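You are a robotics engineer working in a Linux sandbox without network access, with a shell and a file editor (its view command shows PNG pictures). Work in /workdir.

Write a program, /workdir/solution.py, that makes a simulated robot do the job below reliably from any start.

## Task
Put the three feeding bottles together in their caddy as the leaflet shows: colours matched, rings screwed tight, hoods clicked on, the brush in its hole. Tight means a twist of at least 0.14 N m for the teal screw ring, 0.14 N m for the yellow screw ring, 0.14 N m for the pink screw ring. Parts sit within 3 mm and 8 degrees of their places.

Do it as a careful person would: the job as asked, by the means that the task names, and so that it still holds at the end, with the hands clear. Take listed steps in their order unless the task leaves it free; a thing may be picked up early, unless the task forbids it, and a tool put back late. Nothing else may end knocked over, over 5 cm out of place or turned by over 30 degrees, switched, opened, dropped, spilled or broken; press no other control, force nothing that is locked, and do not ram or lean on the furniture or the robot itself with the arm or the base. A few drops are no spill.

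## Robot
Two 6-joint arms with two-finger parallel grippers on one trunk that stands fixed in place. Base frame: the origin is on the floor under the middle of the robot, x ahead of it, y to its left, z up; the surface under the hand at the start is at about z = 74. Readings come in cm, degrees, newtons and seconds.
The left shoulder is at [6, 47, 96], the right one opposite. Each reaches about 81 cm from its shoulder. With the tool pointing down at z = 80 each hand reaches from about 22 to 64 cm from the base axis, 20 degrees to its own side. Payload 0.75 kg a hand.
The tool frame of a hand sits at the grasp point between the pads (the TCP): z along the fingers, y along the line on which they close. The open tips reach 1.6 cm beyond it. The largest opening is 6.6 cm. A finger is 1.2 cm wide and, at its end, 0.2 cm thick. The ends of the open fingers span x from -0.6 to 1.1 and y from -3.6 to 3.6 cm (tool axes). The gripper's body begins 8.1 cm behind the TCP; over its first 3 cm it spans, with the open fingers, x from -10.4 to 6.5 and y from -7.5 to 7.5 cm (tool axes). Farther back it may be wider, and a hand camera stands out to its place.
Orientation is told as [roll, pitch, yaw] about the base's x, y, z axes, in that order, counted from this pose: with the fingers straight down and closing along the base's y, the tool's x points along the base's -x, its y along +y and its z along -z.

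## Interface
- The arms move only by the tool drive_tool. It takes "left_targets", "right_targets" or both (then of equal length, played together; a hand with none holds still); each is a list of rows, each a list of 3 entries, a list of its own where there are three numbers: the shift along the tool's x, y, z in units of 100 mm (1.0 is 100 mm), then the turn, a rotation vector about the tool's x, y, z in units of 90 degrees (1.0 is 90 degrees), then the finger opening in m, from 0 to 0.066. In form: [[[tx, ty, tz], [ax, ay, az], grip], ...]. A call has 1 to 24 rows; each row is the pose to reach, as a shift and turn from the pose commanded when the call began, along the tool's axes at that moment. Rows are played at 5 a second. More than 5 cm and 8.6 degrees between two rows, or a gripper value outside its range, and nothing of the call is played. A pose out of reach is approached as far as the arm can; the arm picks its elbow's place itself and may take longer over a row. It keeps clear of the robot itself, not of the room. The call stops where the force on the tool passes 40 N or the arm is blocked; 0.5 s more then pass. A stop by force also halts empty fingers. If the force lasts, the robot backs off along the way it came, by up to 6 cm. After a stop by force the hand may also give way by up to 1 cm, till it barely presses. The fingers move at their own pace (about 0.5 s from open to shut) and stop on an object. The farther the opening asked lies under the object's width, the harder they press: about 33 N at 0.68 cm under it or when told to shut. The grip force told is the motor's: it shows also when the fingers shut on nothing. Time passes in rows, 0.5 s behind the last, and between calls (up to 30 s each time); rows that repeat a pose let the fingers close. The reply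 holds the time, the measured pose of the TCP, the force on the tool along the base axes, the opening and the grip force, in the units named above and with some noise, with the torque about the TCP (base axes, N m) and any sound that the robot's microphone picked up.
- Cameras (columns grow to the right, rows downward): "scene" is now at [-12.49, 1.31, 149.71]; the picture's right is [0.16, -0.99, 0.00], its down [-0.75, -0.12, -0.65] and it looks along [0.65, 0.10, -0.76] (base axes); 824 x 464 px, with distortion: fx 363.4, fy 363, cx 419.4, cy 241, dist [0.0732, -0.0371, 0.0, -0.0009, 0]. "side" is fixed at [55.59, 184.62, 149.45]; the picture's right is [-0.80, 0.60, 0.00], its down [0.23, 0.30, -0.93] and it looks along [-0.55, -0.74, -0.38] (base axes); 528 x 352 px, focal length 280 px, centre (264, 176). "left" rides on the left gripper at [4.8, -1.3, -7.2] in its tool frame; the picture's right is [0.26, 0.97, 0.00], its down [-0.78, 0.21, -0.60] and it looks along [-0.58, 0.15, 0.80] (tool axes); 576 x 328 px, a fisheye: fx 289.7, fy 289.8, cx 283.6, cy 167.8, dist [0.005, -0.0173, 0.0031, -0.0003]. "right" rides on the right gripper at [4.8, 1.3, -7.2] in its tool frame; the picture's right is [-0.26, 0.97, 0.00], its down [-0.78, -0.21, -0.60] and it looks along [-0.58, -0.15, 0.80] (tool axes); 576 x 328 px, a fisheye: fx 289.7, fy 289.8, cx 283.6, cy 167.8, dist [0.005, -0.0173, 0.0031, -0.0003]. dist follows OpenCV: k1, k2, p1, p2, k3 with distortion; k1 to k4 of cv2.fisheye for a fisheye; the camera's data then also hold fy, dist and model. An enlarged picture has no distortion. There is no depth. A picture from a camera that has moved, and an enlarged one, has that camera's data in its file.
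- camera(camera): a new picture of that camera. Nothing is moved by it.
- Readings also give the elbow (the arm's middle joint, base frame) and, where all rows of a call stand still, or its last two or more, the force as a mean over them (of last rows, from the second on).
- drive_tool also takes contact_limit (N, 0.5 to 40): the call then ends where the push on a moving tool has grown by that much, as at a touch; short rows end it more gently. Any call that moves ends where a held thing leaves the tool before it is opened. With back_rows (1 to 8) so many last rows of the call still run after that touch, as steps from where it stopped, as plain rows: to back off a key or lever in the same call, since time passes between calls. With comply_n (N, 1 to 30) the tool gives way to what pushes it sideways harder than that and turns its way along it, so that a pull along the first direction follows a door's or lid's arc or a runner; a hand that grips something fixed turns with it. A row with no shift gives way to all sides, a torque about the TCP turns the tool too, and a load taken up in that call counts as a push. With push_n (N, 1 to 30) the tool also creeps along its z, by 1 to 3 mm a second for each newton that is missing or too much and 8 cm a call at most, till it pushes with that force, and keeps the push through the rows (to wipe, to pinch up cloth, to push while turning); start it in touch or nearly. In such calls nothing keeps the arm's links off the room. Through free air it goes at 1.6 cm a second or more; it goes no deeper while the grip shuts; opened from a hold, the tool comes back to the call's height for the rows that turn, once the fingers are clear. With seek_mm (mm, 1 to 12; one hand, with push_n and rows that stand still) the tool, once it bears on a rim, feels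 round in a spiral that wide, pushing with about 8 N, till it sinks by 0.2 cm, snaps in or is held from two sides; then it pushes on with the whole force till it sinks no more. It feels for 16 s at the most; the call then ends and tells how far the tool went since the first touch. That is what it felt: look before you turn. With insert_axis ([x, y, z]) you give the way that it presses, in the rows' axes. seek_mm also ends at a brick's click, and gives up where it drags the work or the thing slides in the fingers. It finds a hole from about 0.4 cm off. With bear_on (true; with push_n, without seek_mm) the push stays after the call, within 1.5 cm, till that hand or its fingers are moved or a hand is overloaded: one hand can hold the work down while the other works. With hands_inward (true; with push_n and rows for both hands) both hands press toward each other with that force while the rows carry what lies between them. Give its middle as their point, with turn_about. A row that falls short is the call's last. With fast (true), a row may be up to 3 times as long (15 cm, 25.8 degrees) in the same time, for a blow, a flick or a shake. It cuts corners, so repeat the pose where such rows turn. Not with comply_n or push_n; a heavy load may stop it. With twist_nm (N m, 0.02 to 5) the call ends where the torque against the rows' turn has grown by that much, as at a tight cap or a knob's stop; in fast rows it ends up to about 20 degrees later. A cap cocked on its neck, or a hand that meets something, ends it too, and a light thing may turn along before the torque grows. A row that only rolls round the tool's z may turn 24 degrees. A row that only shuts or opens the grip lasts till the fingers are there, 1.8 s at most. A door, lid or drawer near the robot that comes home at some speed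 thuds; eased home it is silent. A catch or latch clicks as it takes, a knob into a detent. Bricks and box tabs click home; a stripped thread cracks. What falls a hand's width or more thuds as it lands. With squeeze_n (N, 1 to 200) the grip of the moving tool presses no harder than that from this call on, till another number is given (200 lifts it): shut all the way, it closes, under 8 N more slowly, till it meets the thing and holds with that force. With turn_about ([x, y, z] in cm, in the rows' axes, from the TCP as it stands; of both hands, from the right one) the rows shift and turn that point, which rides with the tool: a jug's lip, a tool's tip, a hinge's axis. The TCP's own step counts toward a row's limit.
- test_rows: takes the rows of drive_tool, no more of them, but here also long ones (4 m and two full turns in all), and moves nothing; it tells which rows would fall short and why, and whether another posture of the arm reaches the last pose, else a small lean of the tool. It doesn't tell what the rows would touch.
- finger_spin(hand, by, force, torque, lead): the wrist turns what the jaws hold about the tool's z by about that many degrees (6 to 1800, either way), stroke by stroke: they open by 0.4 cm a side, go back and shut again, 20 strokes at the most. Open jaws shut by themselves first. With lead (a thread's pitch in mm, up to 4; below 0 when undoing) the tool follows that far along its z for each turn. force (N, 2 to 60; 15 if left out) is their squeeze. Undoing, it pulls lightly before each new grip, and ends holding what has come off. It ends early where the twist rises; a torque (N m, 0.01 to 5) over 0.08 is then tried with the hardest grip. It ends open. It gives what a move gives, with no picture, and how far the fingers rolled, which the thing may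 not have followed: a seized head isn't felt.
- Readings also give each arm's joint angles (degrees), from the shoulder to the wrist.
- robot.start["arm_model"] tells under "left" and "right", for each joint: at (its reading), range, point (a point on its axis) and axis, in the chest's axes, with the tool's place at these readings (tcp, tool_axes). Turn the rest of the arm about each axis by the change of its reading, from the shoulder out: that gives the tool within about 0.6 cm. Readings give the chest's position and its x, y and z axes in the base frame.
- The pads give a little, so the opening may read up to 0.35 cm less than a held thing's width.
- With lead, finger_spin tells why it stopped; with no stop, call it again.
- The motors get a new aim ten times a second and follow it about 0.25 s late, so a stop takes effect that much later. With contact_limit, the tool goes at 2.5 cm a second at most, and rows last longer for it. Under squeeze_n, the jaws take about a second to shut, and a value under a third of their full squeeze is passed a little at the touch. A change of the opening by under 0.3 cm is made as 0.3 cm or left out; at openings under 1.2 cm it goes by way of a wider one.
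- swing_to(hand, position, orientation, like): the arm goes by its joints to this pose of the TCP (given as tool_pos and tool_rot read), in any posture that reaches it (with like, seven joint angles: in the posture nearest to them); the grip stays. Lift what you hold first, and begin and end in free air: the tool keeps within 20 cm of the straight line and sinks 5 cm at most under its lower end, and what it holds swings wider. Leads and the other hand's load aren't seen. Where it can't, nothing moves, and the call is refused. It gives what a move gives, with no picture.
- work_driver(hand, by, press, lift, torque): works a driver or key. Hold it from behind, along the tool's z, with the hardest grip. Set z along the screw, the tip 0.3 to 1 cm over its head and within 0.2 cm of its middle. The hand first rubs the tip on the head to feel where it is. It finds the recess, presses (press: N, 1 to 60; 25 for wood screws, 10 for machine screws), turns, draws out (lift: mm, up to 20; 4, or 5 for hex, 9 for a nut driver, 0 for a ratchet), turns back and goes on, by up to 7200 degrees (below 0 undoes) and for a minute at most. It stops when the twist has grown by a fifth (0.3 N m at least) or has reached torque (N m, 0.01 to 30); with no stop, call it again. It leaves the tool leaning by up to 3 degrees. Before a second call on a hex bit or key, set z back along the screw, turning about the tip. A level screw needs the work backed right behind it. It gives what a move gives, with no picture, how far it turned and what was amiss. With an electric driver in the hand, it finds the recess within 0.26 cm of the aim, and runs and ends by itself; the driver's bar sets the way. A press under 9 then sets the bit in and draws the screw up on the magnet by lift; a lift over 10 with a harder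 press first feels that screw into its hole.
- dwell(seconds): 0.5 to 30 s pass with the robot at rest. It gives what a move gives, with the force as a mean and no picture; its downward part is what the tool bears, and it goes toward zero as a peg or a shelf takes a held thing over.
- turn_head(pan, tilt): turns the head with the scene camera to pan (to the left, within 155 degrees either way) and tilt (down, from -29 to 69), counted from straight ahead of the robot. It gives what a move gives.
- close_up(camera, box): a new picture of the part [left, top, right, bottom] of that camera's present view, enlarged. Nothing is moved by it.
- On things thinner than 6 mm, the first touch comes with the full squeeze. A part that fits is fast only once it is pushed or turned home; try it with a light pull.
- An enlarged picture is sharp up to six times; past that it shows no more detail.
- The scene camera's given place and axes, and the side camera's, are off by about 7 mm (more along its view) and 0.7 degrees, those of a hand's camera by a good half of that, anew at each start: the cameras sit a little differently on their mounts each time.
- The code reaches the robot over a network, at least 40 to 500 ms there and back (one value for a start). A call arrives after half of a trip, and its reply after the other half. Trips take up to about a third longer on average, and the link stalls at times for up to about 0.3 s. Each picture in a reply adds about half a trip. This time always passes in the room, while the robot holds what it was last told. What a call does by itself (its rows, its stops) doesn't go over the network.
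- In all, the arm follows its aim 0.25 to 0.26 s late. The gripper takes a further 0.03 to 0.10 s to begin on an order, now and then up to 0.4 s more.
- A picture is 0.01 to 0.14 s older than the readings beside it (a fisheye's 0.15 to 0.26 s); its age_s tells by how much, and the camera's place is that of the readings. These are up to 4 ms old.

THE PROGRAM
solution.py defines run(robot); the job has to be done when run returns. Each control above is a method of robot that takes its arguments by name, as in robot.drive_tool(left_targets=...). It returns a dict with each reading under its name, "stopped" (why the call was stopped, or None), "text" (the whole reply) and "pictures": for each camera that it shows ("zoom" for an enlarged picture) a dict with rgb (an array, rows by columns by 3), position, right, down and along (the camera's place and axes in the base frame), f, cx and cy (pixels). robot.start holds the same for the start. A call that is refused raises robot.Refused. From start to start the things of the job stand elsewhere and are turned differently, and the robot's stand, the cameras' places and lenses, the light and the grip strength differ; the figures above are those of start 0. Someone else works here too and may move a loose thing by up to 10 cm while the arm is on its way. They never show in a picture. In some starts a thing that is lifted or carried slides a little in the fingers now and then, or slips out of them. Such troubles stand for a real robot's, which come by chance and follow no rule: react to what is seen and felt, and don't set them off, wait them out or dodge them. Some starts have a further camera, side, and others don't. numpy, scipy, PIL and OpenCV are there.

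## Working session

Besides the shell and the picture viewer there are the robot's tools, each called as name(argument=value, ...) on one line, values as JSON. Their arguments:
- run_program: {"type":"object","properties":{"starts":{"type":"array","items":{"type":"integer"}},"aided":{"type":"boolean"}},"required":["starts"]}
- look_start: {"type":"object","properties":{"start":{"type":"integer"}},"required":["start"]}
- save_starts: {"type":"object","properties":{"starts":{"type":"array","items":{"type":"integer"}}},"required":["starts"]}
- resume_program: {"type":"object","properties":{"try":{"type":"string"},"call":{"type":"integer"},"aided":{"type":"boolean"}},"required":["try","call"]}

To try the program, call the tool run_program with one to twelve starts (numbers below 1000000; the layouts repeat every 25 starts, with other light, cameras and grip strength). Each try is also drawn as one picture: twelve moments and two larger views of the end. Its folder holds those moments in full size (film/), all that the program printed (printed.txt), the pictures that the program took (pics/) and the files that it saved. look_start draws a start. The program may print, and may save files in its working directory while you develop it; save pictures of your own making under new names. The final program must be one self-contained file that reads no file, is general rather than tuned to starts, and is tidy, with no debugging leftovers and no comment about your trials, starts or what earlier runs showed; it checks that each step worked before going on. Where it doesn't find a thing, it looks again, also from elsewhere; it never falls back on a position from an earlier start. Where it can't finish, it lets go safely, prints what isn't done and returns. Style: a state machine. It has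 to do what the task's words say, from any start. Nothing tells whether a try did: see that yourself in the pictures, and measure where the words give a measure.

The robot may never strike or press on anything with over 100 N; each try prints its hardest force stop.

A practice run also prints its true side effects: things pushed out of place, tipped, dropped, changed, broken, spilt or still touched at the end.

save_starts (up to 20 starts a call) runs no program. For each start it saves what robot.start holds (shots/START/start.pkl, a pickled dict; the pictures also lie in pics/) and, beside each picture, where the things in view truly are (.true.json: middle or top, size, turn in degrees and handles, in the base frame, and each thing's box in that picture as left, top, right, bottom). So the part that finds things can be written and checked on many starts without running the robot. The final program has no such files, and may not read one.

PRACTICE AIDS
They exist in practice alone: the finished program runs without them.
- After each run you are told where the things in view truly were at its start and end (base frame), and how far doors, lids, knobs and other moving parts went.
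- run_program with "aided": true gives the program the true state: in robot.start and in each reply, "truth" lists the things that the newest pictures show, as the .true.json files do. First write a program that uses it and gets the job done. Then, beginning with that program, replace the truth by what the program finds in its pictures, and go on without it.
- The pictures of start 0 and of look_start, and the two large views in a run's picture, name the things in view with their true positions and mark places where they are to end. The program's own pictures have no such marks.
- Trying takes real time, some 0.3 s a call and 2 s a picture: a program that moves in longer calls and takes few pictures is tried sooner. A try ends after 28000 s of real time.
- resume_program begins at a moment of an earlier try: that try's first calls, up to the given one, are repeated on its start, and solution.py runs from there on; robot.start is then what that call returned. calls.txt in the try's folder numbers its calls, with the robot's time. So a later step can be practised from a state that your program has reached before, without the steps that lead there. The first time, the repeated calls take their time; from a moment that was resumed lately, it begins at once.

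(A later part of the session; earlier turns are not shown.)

```bash
cd /workdir && cat src/e_scene.py; cat src/a_geom.py
```

```text
# ---------------------------------------------------------------- the scene

# The caddy stands on a mat that carries three pegs and the brush's stand (in the caddy's first axes).
MAT_LOW, MAT_HIGH = np.array([-22.2, -38.3, -4.0]), np.array([10.9, 33.6, -3.0])
PEG = Shape([(0, 0), (1.05, 0), (1.05, 5.5), (0, 5.5)])
BRUSH_STAND = Shape([(0.65, 0), (1.2, 0), (1.2, 2), (0.65, 2)])
POSTS = [(PEG, (-16.0, 20.25)), (PEG, (-5.5, 20.25)), (PEG, (5.0, 20.25)), (BRUSH_STAND, (-15.0, -14.8))]
# The leaflet leans back; its axes start at the middle one of the three discs printed on it.
DISC_LEVEL, DISC_RADIUS, DISC_PITCH, LEAFLET_LEAN = 1.15, 1.6, 5.1, 29
LEAFLET_LOW, LEAFLET_HIGH = np.array([0, -12.4, -5.8]), np.array([12, 29.8, 25.0])
# The plate that carries the arms, with the margin that the robot keeps from it (in the base frame).
ROBOT_PLATE = np.array([[-25, -64, 70], [17.8, 64, 83.8]])
# Room that is kept out of until it has been seen.
UNSEEN = np.array([[-35, -70, -4], [40, 70, 9.5]])
LEAFLET_UNSEEN = np.array([[16, -40, -4], [40, 40, 22]])
# Swings and slides in the fingers from which a held part is looked for.
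SLIPS = [(0, 0), (14, 0), (-14, 0), (0, 0.7), (0, -0.7), (30, 0), (-30, 0)]


class Part:
    def __init__(self, kind, paint):
        self.kind, self.paint = kind, paint
        self.pose = None
        self.seated = False
        self.hole = None
        self.fast = False
        self.turned = self.pushes = 0

    def __str__(self):
        return f"{self.paint} {self.kind}"

    @property
    def middle(self):
        return middle_of(self.kind, self.pose)

    @property
    def done(self):
        return self.seated and (self.fast or self.kind not in ("ring", "hood"))


class Scene:
    """What is known of the work place: the fixtures and where each part is."""

    def __init__(self, caddy):
        self.parts = [Part(kind, paint) for kind, paints in PAINTS.items() for paint in paints]
        self.boxes = {"unseen": (caddy, *UNSEEN), "leaflet": (caddy, *LEAFLET_UNSEEN)}
        self.anchor(caddy)

    def anchor(self, caddy):
        """Put the fixtures where this pose of the caddy has them."""
        self.caddy = self.frame = caddy
        self.table, self.mat = caddy[2, 3] + MAT_LOW[2], caddy[2, 3] + MAT_HIGH[2]
        self.boxes.update(caddy=(caddy, CADDY_LOW, CADDY_HIGH), mat=(caddy, MAT_LOW, MAT_HIGH),
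                          robot=(pose(), *ROBOT_PLATE))
        self.posts = [(shape, caddy @ pose(position=[*place, MAT_HIGH[2]])) for shape, place in POSTS]

    def move_caddy(self, caddy):
        """The caddy has slid to this pose, with all that sits in it."""
        for part in self.parts:
            if part.seated:
                part.pose = caddy @ inverse(self.caddy) @ part.pose
        self.caddy = caddy
        self.boxes["caddy"] = (caddy, CADDY_LOW, CADDY_HIGH)

    def local(self, point):
        return (point - self.frame[:3, 3]) @ self.frame[:3, :3]

    def spot(self, x, y, z=MAT_HIGH[2]):
        return self.frame[:3, 3] + self.frame[:3, :3] @ [x, y, z]

    def floor_at(self, point):
        local = self.local(point)[:2]
        return self.mat if np.all((local > MAT_LOW[:2]) & (local < MAT_HIGH[:2])) else self.table

    def find_leaflet(self, views):
        rows = [row_of_dots(view, self.caddy[2, 3] + DISC_LEVEL, DISC_RADIUS, DISC_PITCH) for view in views]
        rows = [row[0] for row in rows if row and 10 < self.local(row[0][:3, 3])[0] < 29]
        if rows:
            row = np.median(rows, 0)
            axes = about(2, math.degrees(math.atan2(row[1, 0], row[0, 0]))) @ about(1, LEAFLET_LEAN)
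            self.boxes["leaflet"] = (pose(axes, row[:3, 3]), LEAFLET_LOW, LEAFLET_HIGH)

    # -- room

    def height(self, points):
        """The distance of points from the table and the mat."""
        return self.clearance(points, ["caddy", "leaflet", "unseen", "robot", PEG, BRUSH_STAND, *self.parts])

    def solids(self, without=()):
        return ([post for post in self.posts if post[0] not in without]
                + [(BODIES[part.kind], part.pose) for part in self.parts
                   if part.pose is not None and part not in without])

    def clearance(self, points, without=(), cap=6.0):
        """The distance of points from everything known, up to a cap."""
        flat = points.reshape(-1, 3)
        least = np.minimum(flat[:, 2] - self.table, cap) if "table" not in without else np.full(len(flat), cap)
        for name, (place, low, high) in self.boxes.items():
            if name not in without:
                beyond = abs(apply(inverse(place), flat) - (low + high) / 2) - (high - low) / 2
                near = np.maximum(np.maximum(beyond[:, 0], beyond[:, 1]), beyond[:, 2]) < cap
                beyond = beyond[near]
                least[near] = np.minimum(least[near], norm(np.maximum(beyond, 0)) + np.minimum(beyond.max(1), 0))
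        x, y, z = flat.T.copy()
        for shape, place in self.solids(without):
            centre, reach = apply(place, shape.centre[None])[0], shape.radius + cap
            near = np.flatnonzero(z < centre[2] + reach)
            near = near[(x[near] - centre[0]) ** 2 + (y[near] - centre[1]) ** 2 < reach ** 2]
            if len(near):
                least[near] = np.minimum(least[near], shape.distance(apply(inverse(place), flat[near])))
        return least.reshape(points.shape[:-1])

    def hidden(self, eye, rays, depths, without=()):
        """Which rays meet something known before their depth."""
        blocked = np.zeros(len(rays), bool)
        for shape, place in self.solids(without):
            miss, depth = passing(shape, place, eye, rays, 0.1)
            blocked |= (miss < 0.1) & (depth < depths)
        for name, (place, low, high) in self.boxes.items():
            way = rays @ place[:3, :3] + 1e-9
            crossings = (np.array([low, high])[:, None] - apply(inverse(place), eye[None])) / way
            enters, leaves = crossings.min(0).max(1), crossings.max(0).min(1)
            blocked |= (enters < leaves) & (enters > 0) & (enters < depths) & (name not in without)
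        return blocked

    def in_sight(self, arm, tool, gap, points, without=()):
        """Which points the hand's camera shows from a tool pose."""
        eye = (tool @ arm.camera_mount())[:3, 3]
        return (in_picture(arm, tool, gap, points)
                & ~self.hidden(eye, unit(points - eye), norm(points - eye) - 0.4, without))

    def unrest(self, kind, place):
        """How far a part at this pose floats over everything or sinks into something."""
        skin = apply(place, SKINS[kind])
        hollow = ["caddy"] * (kind in ("bottle", "brush")) + [part for part in self.parts if part.seated]
        return max(self.clearance(skin).min(), -self.clearance(skin, hollow).min(), 0)

    # -- measuring a part by its edges

    def traced(self, part, place, view, scale):
        """The points of a placed part's contour that a view shows, their normals, their misses and their merits."""
        back = np.linalg.inv(place)
        points, normals, outermost = contour(part.kind, apply(back, view.eye[None])[0])
        points, normals = apply(place, points), unit(normals @ back[:3, :3])
        shown = view.inside(view.pixels(points), 8) & self.in_sight(view.arm, view.tool, view.gap, points, [part])
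        if shown.sum() < 10:
            return np.zeros((0, 3)), np.zeros((0, 3)), np.zeros(0), np.zeros(0)
        points, normals = points[shown], normals[shown]
        return points, normals, *edges_near(view, part.paint, points, normals, outermost[shown], scale)

    def tracked(self, part, start, views, spread, axes=np.eye(3), squash=np.eye(4)):
        """A part's pose fitted to the edges near a start, and the share of its contour that fits.

        spread tells how far it may lie from the start, in the given axes."""
        middle = pose(position=PAINTED[part.kind].centre)
        first = at = start @ middle
        basis = np.kron(np.eye(2), axes)
        stiffness = basis @ np.diag(np.array(spread, float) ** -2) @ basis.T
        for scale in (0.3, 0.2, 0.12, 0.08, 0.05, 0.035, 0.025, 0.025):
            found = [self.traced(part, squash @ at @ inverse(middle), view, scale) for view in views]
            points, normals, miss, merit = map(np.concatenate, zip(*found))
            if not len(points):
                return start, 0.0
            slope = np.c_[normals, np.radians(np.cross(points - at[:3, 3], normals))]
            drift, step = np.r_[at[:3, 3] - first[:3, 3], turn_of(at[:3, :3] @ first[:3, :3].T)], np.zeros(6)
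            for _ in range(3):
                fit = 1 / (1 + ((miss - slope @ step) / scale) ** 2)
                weight = 60 / len(miss) * merit * (fit / scale) ** 2
                step = np.linalg.solve(slope.T @ (weight[:, None] * slope) + stiffness,
                                       slope.T @ (weight * miss) - stiffness @ drift)
            at = nudged(at, step)
        return at @ inverse(middle), np.mean(merit * fit)

    def in_hand(self, part, view):
        """The pose of a part that may have slid or swung between the fingers, and the share that fits."""
        shape, tool, held = PAINTED[part.kind], view.tool, inverse(view.tool) @ part.pose
        pinched = view.gap / TEAT_WIDTH if part.kind == "teat" and 2 < view.gap < TEAT_WIDTH else 1
        squash = tool @ np.diag([1, pinched, 1, 1]) @ inverse(tool)
        eyes, rays = edge_rays([view], [self.unexplained(view, part.paint, [part])], part.middle,
                               shape.radius + 2, 300)
        if len(rays) < 30:
            return part.pose, 0.0
        eyes, rays, best = apply(inverse(tool), eyes), rays @ tool[:3, :3], (part.pose, 0.0)
        for (swing, slide), by_colour in itertools.product(SLIPS, (False, True)):
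            start = pose(about(1, swing), [0, 0, slide]) @ held
            if by_colour:
                start = fit_shape(shape, start, eyes, rays, (0.8, 0.5, 0.3, 0.2, 0.12, 0.08), (1, 0.15, 1, 2, 12, 2))[0]
            place, share = self.tracked(part, tool @ start, [view], (0.5, 0.2, 0.5, 3, 8, 3), tool[:3, :3], squash)
            if share > best[1] + 0.02:
                best = place, share
            if by_colour and best[1] > 0.7:
                break
        return best

    # -- finding the parts

    def agreement(self, kind, place, views, masks, without=()):
        """How well a placed part covers its colour (0 to 1), and how many views' worth of it is in sight."""
        shape, centre = PAINTED[kind], middle_of(kind, place)
        spots = np.stack(np.meshgrid(*[np.linspace(-1, 1, 30) * (shape.radius + 0.6)] * 2, [0]), -1).reshape(-1, 3)
        hits = total = sight = 0.0
        for view, mask in zip(views, masks):
            points = centre + spots @ frame_on(centre - view.eye).T
            if not view.inside(view.pixels(points)).any():
                continue
            miss, depth = passing(shape, place, view.eye, unit(points - view.eye))
            points, miss, depth = points[miss < 0.5], miss[miss < 0.5], depth[miss < 0.5]
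            pixels, within = view.pixels(points), miss < 0
            painted = view.shows(mask, pixels)
            plain = view.shows(view.readable if kind == "ring" else ~view.blind, pixels)
            if (plain & within).any():
                plain &= (painted & within) | ~self.hidden(view.eye, unit(points - view.eye), depth, without)
                hits += np.sum(painted & within) / within.sum()
                total += np.sum(plain & (within | painted)) / within.sum()
                sight += np.sum(plain & within) / within.sum()
        return hits / max(total, 0.05), sight

    def unexplained(self, view, paint, without=()):
        """The pixels of a colour that no known part accounts for."""
        mask = view.masks[paint]
        pixels = np.argwhere(mask[1::3, 1::3])
        taken = np.zeros(mask[1::3, 1::3].shape, np.uint8)
        for part in self.parts:
            if part.paint == paint and part.pose is not None and part not in without and len(pixels):
                shape = SOLID_BOTTLE if part.kind == "bottle" else BODIES[part.kind]
                rays = view.rays(3 * pixels[:, ::-1] + 1)
                under = passing(shape, part.pose, view.eye, rays, 0.2)[0] < 0.15
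                for upper in without if part.seated else ():
                    under &= passing(BODIES[upper.kind], upper.pose, view.eye, rays)[0] > 0.5
                taken[tuple(pixels[under].T)] = 1
        taken = cv2.dilate(cv2.resize(taken, mask.shape[::-1], interpolation=cv2.INTER_NEAREST), np.ones((5, 5)))
        return mask & (taken == 0)

    def patches(self, views, masks):
        """The thickest points of coloured patches over the work place, thickest first: (view number, pixel)."""
        found = []
        for number, (view, mask) in enumerate(zip(views, masks)):
            whole = filled(mask).astype(np.uint8)
            thickness = cv2.distanceTransform(whole, cv2.DIST_L2, 3)
            count, labels, stats, _ = cv2.connectedComponentsWithStats(whole)
            for label in np.flatnonzero(stats[1:, 4] > 60) + 1:
                pixel = np.unravel_index(np.argmax(thickness * (labels == label)), mask.shape)
                place = view.on_level(pixel[::-1], self.table + 3)
                scale, local = norm(place - view.eye) / view.lens["f"], self.local(place)
                if (stats[label, 4] * scale ** 2 > 2.4 and thickness[pixel] * scale > 0.3
                        and MAT_LOW[0] - 7 < local[0] < 38 and abs(local[1]) < 66):
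                    found.append((-thickness[pixel] * scale, number, pixel[::-1]))
        return [(number, np.array(pixel, float)) for _, number, pixel in sorted(found)]

    def guesses(self, kinds, view, mask, pixel):
        """Placed parts whose outline fits the patch at a pixel of one view: (kind, pose)."""
        floor = self.floor_at(view.on_level(pixel, self.table + 2.5))
        eyes, rays = edge_rays([view], [mask], view.on_level(pixel, floor + 2), 4 + 3 * ("vent" in kinds), 100)
        fits = {}
        for kind in kinds if len(rays) > 15 else ():
            shape = PAINTED[kind]
            for tilt in RESTS[kind]:
                for azimuth in range(0, 360, 45) if tilt % 180 else [0]:
                    start = resting(kind, [0, 0, floor], tilt, azimuth)
                    thick = apply(start, np.array([[0, 0, 6.2 if kind == "vent" else shape.centre[2]]]))[0]
                    if kind == "bottle":
                        thick -= shape.width * unit(np.cross(start[:3, 2], np.cross(view.rays(pixel), start[:3, 2])))
                    start = shifted(start, view.on_level(pixel, thick[2]) - thick)
                    place, share = fit_shape(shape, start, eyes, rays, (1.2, 0.8, 0.5, 0.3, 0.2, 0.12),
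                                             (3, 3, 0.25, 6, 6, 30))
                    fits.setdefault((kind, tilt), []).append((share, kind, place))
        fits = [max(same, key=lambda fit: fit[0]) for same in fits.values()]
        best = max([fit[0] for fit in fits], default=0)
        return [fit[1:] for fit in fits if fit[0] > max(0.25, 0.7 * best)]

    def judged(self, kind, place, views, masks, **options):
        """A pose fitted to all the views, and its merit; None where it does not hold up."""
        place, share = refined(kind, place, views, masks, **options)
        turned = right_way_round(kind, place, views)
        if turned is not place:
            place, share = refined(kind, turned, views, masks, **options)
        cover, sight = self.agreement(kind, place, views, masks)
        unrest = self.unrest(kind, place)
        if cover < 0.64 or sight < 0.5 or unrest > 0.85:
            return None
        doubt = 0.04 / sight + 0.2 * max(unrest - 0.3, 0)
        return cover + 0.3 * share - doubt + 0.04 * (place[2, 2] > 0.85), kind, place

    def candidates(self, paint, views, former):
        """Placed parts that would explain the patches of a colour, best first: (merit, kind, pose)."""
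        masks = [self.unexplained(view, paint) for view in views]
        kinds = [kind for kind in PAINTS if paint in PAINTS[kind]]
        found = [self.judged(kind, place, views, masks, spread=(1, 1, 0.3, 6, 6, 6)) for kind, place in former]
        tried = []
        for number, pixel in self.patches(views, masks):
            view = views[number]
            spot, ray = view.on_level(pixel, self.table + 3), view.rays(pixel)
            settled = any(fit and fit[0] > 1.05 and norm(np.cross(middle_of(*fit[1:]) - view.eye, ray)) < 3.2
                          for fit in found[len(former):])
            if not settled and sum(norm(spot - old) < 2.5 for old in tried) < 3:
                tried.append(spot)
                found += [self.judged(kind, place, views, masks, spread=(3, 3, 0.6, 10, 10, 10))
                          for kind, place in self.guesses(kinds, view, masks[number], pixel)]
        return sorted(filter(None, found), key=lambda fit: -fit[0])

    def search(self, paint, views, former, out_of_sight):
        """Give the patches of a colour to the parts that are lost or out of sight; gives the parts found."""
        free = [part for part in self.parts if part.paint == paint and (part.pose is None or part in out_of_sight)]
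        known = [(part.kind, former[part]) for part in free if part in former]
        found, spots = [], []
        for merit, kind, place in self.candidates(paint, views, known) if free else ():
            spot = middle_of(kind, place)

            def remoteness(part):
                if part in former:
                    return norm(middle_of(kind, former[part]) - spot)
                return 15 if part.pose is None else 20 + norm(part.middle - spot)

            if all(norm(spot - other) > 3.2 for other in spots):
                spots.append(spot)
                owners = [part for part in free if part.kind == kind and part not in found
                          and (part.pose is None or merit > 0.95)]
                if owners:
                    found.append(min(owners, key=remoteness))
                    found[-1].pose = place
        return found

    def observe(self, views, target=None):
        """Bring the loose parts up to date with these views; gives those that were seen."""
        seen, out_of_sight, former = [], [], {}
        for part in self.parts:
            if part.pose is not None and not part.seated:
                masks = [self.unexplained(view, part.paint, [part]) for view in views]
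                cover, sight = self.agreement(part.kind, part.pose, views, masks, [part])
                if sight < 0.5:
                    out_of_sight.append(part)
                elif cover > 0.8 and part is not target:
                    seen.append(part)
                else:
                    former[part] = part.pose
        for part in former:
            part.pose = None
        paints = dict.fromkeys(part.paint for part in self.parts)
        while paints:
            found = [part for paint in paints for part in self.search(paint, views, former, out_of_sight)]
            seen, out_of_sight = seen + found, [part for part in out_of_sight if part not in found]
            paints = dict.fromkeys(part.paint for part in self.parts if part.pose is None and found)
        return seen
import collections
import contextlib
import copy
import functools
import itertools
import math

import cv2
import numpy as np
from scipy.ndimage import map_coordinates
from scipy.spatial.transform import Rotation

# Lengths are in cm and angles in degrees. A pose is a 4 x 4 matrix in the base frame.
UP = np.array([0.0, 0.0, 1.0])
TOOL_DOWN = np.diag([-1.0, 1.0, -1.0])
HANDS = ("left", "right")


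# ---------------------------------------------------------------- geometry

def unit(v):
    v = np.asarray(v, float)
    return v / np.maximum(np.linalg.norm(v, axis=-1, keepdims=True), 1e-12)


def norm(v):
    return np.linalg.norm(v, axis=-1)


def angle(a, b):
    return np.degrees(np.arccos(np.clip(np.sum(unit(a) * unit(b), -1), -1, 1)))


def turn(vector):
    """Rotation matrix of a rotation vector."""
    return Rotation.from_rotvec(vector, degrees=True).as_matrix()


def turn_of(matrix):
    return Rotation.from_matrix(matrix).as_rotvec(degrees=True)


def about(axis, degrees):
    """Rotation matrices about coordinate axis 0, 1 or 2."""
    a = np.radians(degrees)
    i, j = (axis + 1) % 3, (axis + 2) % 3
    m = np.zeros(np.shape(a) + (3, 3))
    m[..., axis, axis] = 1
    m[..., i, i] = m[..., j, j] = np.cos(a)
    m[..., j, i] = np.sin(a)
    m[..., i, j] = -np.sin(a)
    return m


def aligning(a, b):
    """The least rotation that takes direction a to direction b."""
    axis = np.cross(a, b)
    if norm(axis) < 1e-9:
        axis = frame_on(a)[:, 0]
    return turn(unit(axis) * angle(a, b))


def frame_on(z):
    """Some rotation matrix whose third column is z."""
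    z = unit(z)
    x = unit(np.cross([0, 1, 0] if abs(z[1]) < 0.9 else [1, 0, 0], z))
    return np.c_[x, np.cross(z, x), z]


def pose(rotation=np.eye(3), position=(0, 0, 0)):
    rotation, position = np.asarray(rotation, float), np.asarray(position, float)
    m = np.zeros(np.broadcast_shapes(rotation.shape[:-2], position.shape[:-1]) + (4, 4))
    m[..., :3, :3], m[..., :3, 3], m[..., 3, 3] = rotation, position, 1
    return m


def inverse(m):
    back = np.swapaxes(m[..., :3, :3], -1, -2)
    return pose(back, -(back @ m[..., :3, 3:])[..., 0])


def apply(m, points):
    """Points (n x 3) moved by one pose or by a stack of poses."""
    return points @ np.swapaxes(m[..., :3, :3], -1, -2) + m[..., None, :3, 3]


def shifted(m, shift):
    out = m.copy()
    out[..., :3, 3] += shift
    return out


def backed(m, distance):
    """The tool pose drawn back along its own fingers."""
    return shifted(m, -distance * m[..., :3, 2])


def nudged(m, step):
    """The pose shifted by step[:3] and turned about its origin by step[3:]."""
    return pose(turn(step[3:]) @ m[:3, :3], m[:3, 3] + step[:3])


def between(a, b, shares):
    shares = np.asarray(shares, float)[:, None]
    spin = turn_of(b[:3, :3] @ a[:3, :3].T)
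    return pose(turn(shares * spin) @ a[:3, :3], a[:3, 3] + shares * (b[:3, 3] - a[:3, 3]))


def gap_between(a, b):
    """Distance and angle between two poses."""
    return norm(a[:3, 3] - b[:3, 3]), norm(turn_of(a[:3, :3].T @ b[:3, :3]))


def pointing(azimuth, tilt, roll=0.0):
    """Tool axes with the fingers tilted from straight down toward an azimuth."""
    return about(2, azimuth) @ about(1, -np.asarray(tilt)) @ TOOL_DOWN @ about(2, roll)


def gauss_newton(residuals, x, rounds, step=1e-3):
    """Least squares by numeric derivatives; gives the solution and its information matrix."""
    x = np.array(x, float)
    for _ in range(rounds):
        r = residuals(x)
        jac = np.array([residuals(x + step * e) - r for e in np.eye(len(x))]).T / step
        info = jac.T @ jac
        x -= np.linalg.solve(info + 1e-9 * np.eye(len(x)), jac.T @ r)
    return x, info
```

```bash
cd /workdir && sed -n 270,305p src/g_job.py; cat tmp/lg.py; cat tmp/t33.py; cat tmp/t23.py; cat tmp/sh.py; ls runs | tail -30
```

```text
        best = tools[min(order, key=lambda k: cost[k] - shown(tools[k], edges[near][::3]).mean())]
        return best, near & shown(best, edges)

    def check_caddy(self, tool, target):
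        """See where the caddy stands now, with the working arm in nearly the posture that it will work in."""
        arm, scene, tried = self.arm, self.scene, []
        for _ in range(2):
            lookout, shown = self.caddy_view(tool, target, tried)
            tried.append(lookout)
            self.travel(arm, lookout)
            view = self.look(arm, np.vstack([apply(scene.caddy, CADDY_EDGES[shown]), ball(target, 1)]), 14)
            fit = camera_by_caddy(view, inverse(scene.caddy) @ view.camera, shown, max(0.4 * shown.sum(), 35),
                                  np.array([2, 2, 0.1, 0.2, 0.2, 2]))
            note("caddy?", shown.sum(), fit and (view.camera @ inverse(fit[0]) @ inverse(scene.caddy) @ pose(position=target))[:3, 3] - target)  # dev
            if fit:
                return scene.move_caddy(levelled(view.camera @ inverse(fit[0])))
        self.stage = None
        raise Setback("the caddy is not where it was")

    def in_place(self, part, views):
        """Whether the views show a part sitting straight at its pose; None where they do not show it."""
        masks = [self.scene.unexplained(view, part.paint, [part]) for view in views]
        place, share = self.scene.tracked(part, part.pose, views, (0.3, 0.3, 0.3, 4, 4, 4))
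        cover, sight = self.scene.agreement(part.kind, place, views, masks, [part])
        off = middle_of(part.kind, place) - part.middle
        across = max(norm(np.cross(off, unit(part.middle - view.eye))) for view in views)
        note("in place?", part, off, f"across {across:.2f} tilt {angle(place[:3, 2], UP):.1f} share {share:.2f} cover {cover:.2f} sight {sight:.2f}")  # dev
        return None if sight < 0.2 else cover > 0.5 and share > 0.3 and across < 0.35 and angle(place[:3, 2], UP) < 6

    # -- seats

    def seat(self, kind, hole):
        along = BRUSH_HOLE_Y if kind == "brush" else DOTS[hole, 1]
        return self.scene.caddy @ pose(position=[0, along, FITTINGS[kind].height])

    def hole_for(self, part):
from ld import *
import re,os,zlib,io
_dev=open('/workdir/src/x_dev.py').read()
exec(_dev[_dev.index('class Pk'):_dev.index('View.__getstate__')])
class Tap: pass
class Log:
    def __init__(s,run,st):
        s.dir=sorted(glob.glob(f'/workdir/runs/{int(run):03d}_start{st}')+glob.glob(f'/workdir/runs/{int(run):03d}_start{st}_*'))[0];s.d=pickle.load(open(s.dir+'/log.pkl','rb'));s.st=st
        s.robot=Rb();s.robot.start=s.d['start'];s.calls={c[0]:c for c in s.d['log']}
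        s.files=dict(zip(list(s.d['views'])[::-1],sorted(glob.glob(s.dir+'/pics/*_zoom.png'),key=lambda f:-int(os.path.basename(f).split('_')[0]))))
    def job(s,n=None,name=None):
        global TAP;TAP=s.robot
        sn=[x for x in s.d['snaps'] if (n is None or x[0]<=n) and (name is None or x[2]==name)][-1]
        return Uk(io.BytesIO(zlib.decompress(sn[3]))).load()
    def view(s,n,job,own=False):
        e=s.d['views'][n];v=View.__new__(View);v.arm=job.arms[HANDS.index(e['hand'])];v.lens=e['lens'];v.q=e['q'];v.gap=e['gap'];v.outlines={};v.tints={};v.number=n
        v.rgb=cv2.imread(s.files[n])[:,:,::-1].copy()
        if own: v.arm.calibration=e['cal']
        v.update();return v
    def views(s,a,b,job): return [s.view(n,job) for n in s.d['views'] if a<n<=b]
    def span(s,name,k=0):
        S=s.d['snaps'];i=[i for i,x in enumerate(S) if x[2]==name][k];return S[i][0],S[i+1][0]
def brief(sc,T,tol=.6,atol=8):
    b=[t for k,c,t in T if k=='brush'][0]['centre'];off=sc.caddy[:3,3]-[b[0]+15,b[1]+14.8,78];out=[]
    for p in sc.parts:
        if p.pose is None: out.append(f'{p}: LOST');continue
        t=min([t for k,cc,t in T if k==p.kind and cc==p.paint],key=lambda t:norm(t['centre']-cen(p)))
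        e=cen(p)-t['centre']-off;a=angle(p.pose[:3,2],UP)
        if norm(e)>tol or abs(a-t['tilt'])>atol: out.append(f"{p}: {e.round(1)} {a:.0f}/{t['tilt']}")
    return f'off {off[:2]} '+'; '.join(out)
def things(r,kind=None,paint=None):
    return [t for t in r.get('truth',[]) if t['name'].split()[-1] in ('bottle','tube','teat','ring','hood','brush') and (kind is None or kind_of(t['name'])[0]==kind) and (paint is None or kind_of(t['name'])[1]==paint)]
def nearest(r,kind,paint,p):
    T=things(r,kind,paint); return min(T,key=lambda t:norm(t['centre']-p)) if T else None
def offset(L):
    j=L.job(name='choose');b=[t for c in L.d['log'][:150] for t in things(c[3],'brush')][0]['centre']
    return np.array([b[0]+15,b[1]+14.8,78])-j.scene.frame[:3,3]
def noted(L,key):
    for line in L.d['notes']:
        w=line.split('] ',1)[1]
        if w.startswith(key): yield int(line[1:].split()[0]),w
from lg import *
# one line per pick of a kind
run,kind=sys.argv[1],sys.argv[2]
for st in sys.argv[3:]:
    L=Log(run,st);off=offset(L);out='';on=False
    for line in L.d['notes']:
        n=int(line[1:].split()[0]);w=line.split('] ',1)[1]
        if w.startswith('move '):
            if on: print(out)
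            ww=w.split();on=ww[2]==kind;out=f'{st}:{n} {ww[3][0]}{ww[4]}{"r" if ww[5]!="0" else ""} w{ww[6]} h{ww[8][0]}';paint=ww[1]
        if not on: continue
        if w.startswith(('gripped','in hand','peck','line up','in place','SETBACK')):
            j=L.job(n-1);p=j.part
        if w.startswith('gripped'):
            t=nearest(L.calls[n-1][3],kind,paint,p.middle+off);out+=f' t{t["tilt"] if t else "?"} g{w.split()[1]}'
        if w.startswith('in hand'):
            mv=np.array(re.findall(r'moved \[([-\d\. ]+)\]',w)[0].split(),float);out+=f' H{norm(mv):.1f}/{float(w.split("] ")[-1].split()[0]):.0f}/{w.split("share ")[1][1:4]}'
        if w.startswith('peck'):
            h=float(w.split()[1]);lag=float(w.split()[5])
            if h>0 or FITTINGS[p.kind].entry<=1:
                r=L.calls[n-1][3];seat=j.place[:3,3]+off
                t=nearest(r,p.kind,p.paint,seat+5*UP);b=nearest(r,'bottle',None,seat) if p.kind not in('bottle','brush') else None
                c=np.array(b['centre']) if b else seat
                ah=unit((j.place[:3,3]-(j.arm.tool@j.arm.camera_mount())[:3,3])*[1,1,0])
                if t: e=t['centre']-c;out+=f' [{e@ah:.2f} {e@np.cross(UP,ah):.2f} t{t["tilt"]}]'
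            out+=f' {lag:.1f}'
        if w.startswith('in place') and p.kind==kind and 'STATE review' not in out: out+=' P'+'/'.join(w.split('across ')[1].split()[0:5:2])
        if w.startswith('STATE review') or w.startswith('STATE screw'): print(out);on=False
        if w.startswith('SETBACK'): out+=' !'+('left' if 'left the tool' in w else ' '.join(w.split()[4:7]))
    if on: print(out)
from lg import *
# true in-hand position of the part, call by call; also sudden moves of other things
for st in sys.argv[2:]:
    L=Log(sys.argv[1],st);off=offset(L);S=L.d['snaps']
    for i,s in enumerate(S):
        if s[2]=='take':
            e=[x[0] for x in S[i+1:] if x[2] in('lower','recover')][0];j=L.job(s[0],'take');p=j.part;a=j.arm
            g=[n for n,w in noted(L,'gripped') if s[0]<n<=e]
            if not g: continue
            rows=[];prev=cen(p)+off
            for n in range(g[0]-1,e+1):
                r=L.calls[n][3]
                if a.name+'_tool_pos' not in r: continue
                a.note(r);guess=prev if not rows else apply(a.tool,rows[-1][1][None])[0]+off
                t=nearest(r,p.kind,p.paint,guess)
                if t: rows.append((n,apply(inverse(a.tool),(t['centre']-off)[None])[0],t['tilt'],a.gap))
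            if len(rows)<3: continue
            d=np.array([x[1] for x in rows]);jump=norm(d-d[1]).max()
            if jump>.35: print(st,p,f'{a.name[0]}{j.hold.slant}',' '.join(f'{n}:{(x-d[1]).round(1)}t{t}g{gp}' for n,x,t,gp in rows))
    last={}
    for c in L.d['log']:
        r=c[3];cur=things(r)
        for t in cur:
            k=t['name'];c0=np.array(t['centre'])
            known=last.setdefault(k,[])
            near=[x for x in known if norm(x[0]-c0)<1.0]
            if near: near[0][0]=c0
            else:
                tools=[np.array(r.get(h+'_tool_pos',[0,0,0])) for h in HANDS]
                if c[0]>150 and min(norm(x-c0) for x in tools)>7.5 and 'left_tool_pos' in r and c0[2]<82: print('   new place',c[0],k,c0,t['tilt'],'hand at',min(norm(x-c0) for x in tools).round(1))
                known.append([c0])
from lg import *
# usage: sh.py run start cols size n... (suffix o: overlay of next snapshot)
L=Log(sys.argv[1],sys.argv[2]);ims=[]
for a in sys.argv[5:]:
    n=int(a.rstrip('om'));S=[x for x in L.d['snaps'] if x[0]>=n][0];j=L.job(S[0],S[2]);v=L.view(n,j)
    if a[-1]=='o':
        if j.held is not None: j.part.pose=v.tool@j.held
        im=overlay(v,j.scene,.15)
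    elif a[-1]=='m': im=painted(v)[::-1,::-1]
    else: im=v.rgb[::-1,::-1]
    im=np.ascontiguousarray(im);cv2.putText(im,a,(5,30),0,1,(0,0,255),2);ims.append(im)
grid(ims,int(sys.argv[3]),size=int(sys.argv[4]))
008_start6
008_start7
008_start8
008_start9
009_start0
010_start0
011_start0
012_start0
013_start0
014_start0
015_start0
016_start0
017_start0
018_start0
018_start1
018_start2
018_start3
019_start1
020_start29
020_start30
020_start31
020_start32
020_start33
020_start34
020_start35
020_start36
020_start37
020_start38
020_start39
020_start40
```

```bash
cd /workdir/tmp && export OMP_NUM_THREADS=1 OPENBLAS_NUM_THREADS=1; for s in 29 30 31 32 33 34 35 36 37 38 39 40; do echo "== $s"; grep -h SETBACK ../runs/020_start$s/notes.txt | sed 's/the held thing //; s/SETBACK //' | cut -c1-70 | head -12 | tr '\n' ';'; echo; done; sed -n 1,200p ../runs/020_start29/notes.txt | grep -n -A22 "^\[272 " | head -40 | cut -c1-200
```

```text
== 29
[300 564s] the caddy is not where it was;[332 624s] the purple vent is not in the hand;[554 1024s] the tan teat does not sit in its place;
== 30
[411 715s] the left arm was stopped: stopped in row 21 (left hand): le;[491 870s] the right arm was stopped: stopped in row 3 (right hand): l;[545 972s] the tan teat does not sit in its place;[580 1042s] the tan teat is not in the hand;[607 1095s] the right arm was stopped: stopped in row 2 (right hand): ;
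== 31
[513 927s] the tan teat does not sit in its place;[547 999s] there is no room for the right hand at the tan teat;[596 1089s] the tan teat does not sit in its place;
== 32
[214 422s] there is no room for the left hand at the pink bottle;[317 612s] the caddy is not where it was;[484 927s] the left arm was stopped: stopped in row 4 (left hand): lef;[510 982s] the right arm was stopped: stopped in row 4 (right hand): l;[541 1041s] there is no room for the left hand at the tan teat;[595 1138s] there is no room for the left hand at the tan teat;[602 1149s] the tan teat is not where it was;[994 1810s] the pink ring does not go into its place;
== 33
[319 590s] the purple vent is not in the hand;
== 34
[159 352s] the fingers missed the teal ring;[455 900s] the tan teat is not in the hand;[496 983s] the tan teat is not in the hand;[538 1068s] the tan teat is not in the hand;[578 1150s] the tan teat is not in the hand;[620 1232s] the tan teat is not in the hand;[662 1314s] the tan teat is not in the hand;[703 1394s] the tan teat is not in the hand;[744 1476s] the tan teat is not in the hand;[871 1718s] the tan teat does not sit in its place;
== 35
[151 321s] there is no room for the right hand at the purple vent;[453 898s] the right arm was stopped: stopped in row 4 (right hand): l;[486 966s] there is no room for the right hand at the tan teat;[513 1023s] the left arm was stopped: stopped in row 1 (left hand): le;[548 1090s] the tan teat sits askew in the hand;[577 1147s] there is no room for the left hand at the tan teat;[600 1190s] there is no room for the left hand at the tan teat;[629 1248s] there is no room for the left hand at the tan teat;[672 1334s] the tan teat does not sit in its place;[719 1434s] the left arm was stopped: stopped in row 1 (left hand): le;[773 1541s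] the tan teat does not sit in its place;
== 36
[473 1006s] the tan teat does not sit in its place;[502 1078s] the left arm was stopped: stopped in row 4 (left hand): le;[555 1190s] the tan teat does not sit in its place;
== 37
[427 803s] the tan teat is not in the hand;
== 38
[547 1020s] the right arm was stopped: stopped in row 3 (right hand): ;[581 1092s] the left arm was stopped: stopped in row 4 (left hand): le;[605 1142s] the tan teat is not where it was;[662 1255s] the tan teat does not sit in its place;[732 1386s] the tan teat is not in the hand;
== 39
[502 898s] the tan teat does not sit in its place;[545 988s] the tan teat is not in the hand;[650 1189s] the tan teat does not sit in its place;
== 40
[316 603s] the left arm was stopped: stopped in row 3 (left hand): lef;[382 737s] there is no room for the left hand at the purple vent;[448 857s] the tan teat is not in the hand;[517 991s] the left arm was stopped: stopped in row 6 (left hand): lef;[582 1107s] there is no room for the right hand at the tan teat;[609 1160s] the tan teat sits askew in the hand;[654 1244s] the tan teat does not sit in its place;
76:[272 509s] caddy [array([-0.06,  0.04, -0.01]), array([-0.05,  0.01, -0.02])]
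77:[272 509s] in place? teal bottle [ 0.11 -0.12  0.1 ] across 0.19 tilt 2.0 share 0.30 cover 0.92 sight 1.12
78:[272 509s] in place? yellow bottle [ 0.15 -0.07  0.06] across 0.18 tilt 1.4 share 0.36 cover 0.84 sight 1.11
79:[272 509s] in place? pink bottle [0.12 0.07 0.06] across 0.15 tilt 1.8 share 0.33 cover 0.96 sight 1.19
80:[272 509s] STATE choose pink bottle
81:[272 509s] move purple vent left 65 0 2.1 hole 0 [53.32 15.54 80.3 ]
82:[272 509s] STATE inspect purple vent
83-[277 525s] follow purple vent [49.09 31.51 75.42] [-0.97 -0.05  0.25] moved [ 0.04 -0.02  0.09] share 0.92 cover 0.96 sight 1.00
84-[280 531s] follow purple vent [49.08 31.53 75.43] [-0.97 -0.05  0.24] moved [-0.01  0.02  0.01] share 0.92 cover 0.94 sight 1.00
85-[280 531s] STATE take purple vent
86-[283 534s] follow purple vent [49.08 31.52 75.43] [-0.97 -0.05  0.25] moved [-0.   -0.01 -0.  ] share 0.91 cover 0.95 sight 1.00
87-[289 543s] gripped 2.93 of 2.1 miss 0.12 [ 0.18 -0.12  0.08]
88-[292 546s] in hand [6.87 0.13 4.28] [-0.89 -0.08 -0.44] moved [0.06 0.13 0.16] 4.9 share 0.81 gap 2.93
89-[292 546s] STATE carry purple vent
90-[297 561s] caddy? 44 None
91-[300 564s] caddy? 13 None
92-[300 564s] SETBACK the caddy is not where it was
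93-[300 564s] STATE recover purple vent
94-[301 566s] STATE set_aside purple vent
95-[303 574s] STATE set_down purple vent
96-[308 581s] follow purple vent [40.53 38.09 75.34] [ 0.48 -0.84  0.25] moved [-0.14 -0.03 -0.04] share 0.90 cover 0.96 sight 1.00
97-[308 581s] STATE choose purple vent
98-[308 581s] STATE review purple vent
99-[315 595s] caddy [array([-0.03,  0.02,  0.01]), array([-0.  , -0.06, -0.01])]
100-[315 595s] in place? teal bottle [ 0.16 -0.1   0.06] across 0.20 tilt 2.2 share 0.29 cover 0.95 sight 1.13
101-[315 595s] in place? yellow bottle [ 0.23 -0.02  0.01] across 0.22 tilt 2.1 share 0.36 cover 0.84 sight 1.12
102-[315 595s] in place? pink bottle [0.15 0.06 0.01] across 0.15 tilt 1.7 share 0.36 cover 0.97 sight 1.18
103-[315 595s] STATE choose purple vent
104-[315 595s] move purple vent left 65 0 2.1 hole 0 [53.31 15.52 80.3 ]
```

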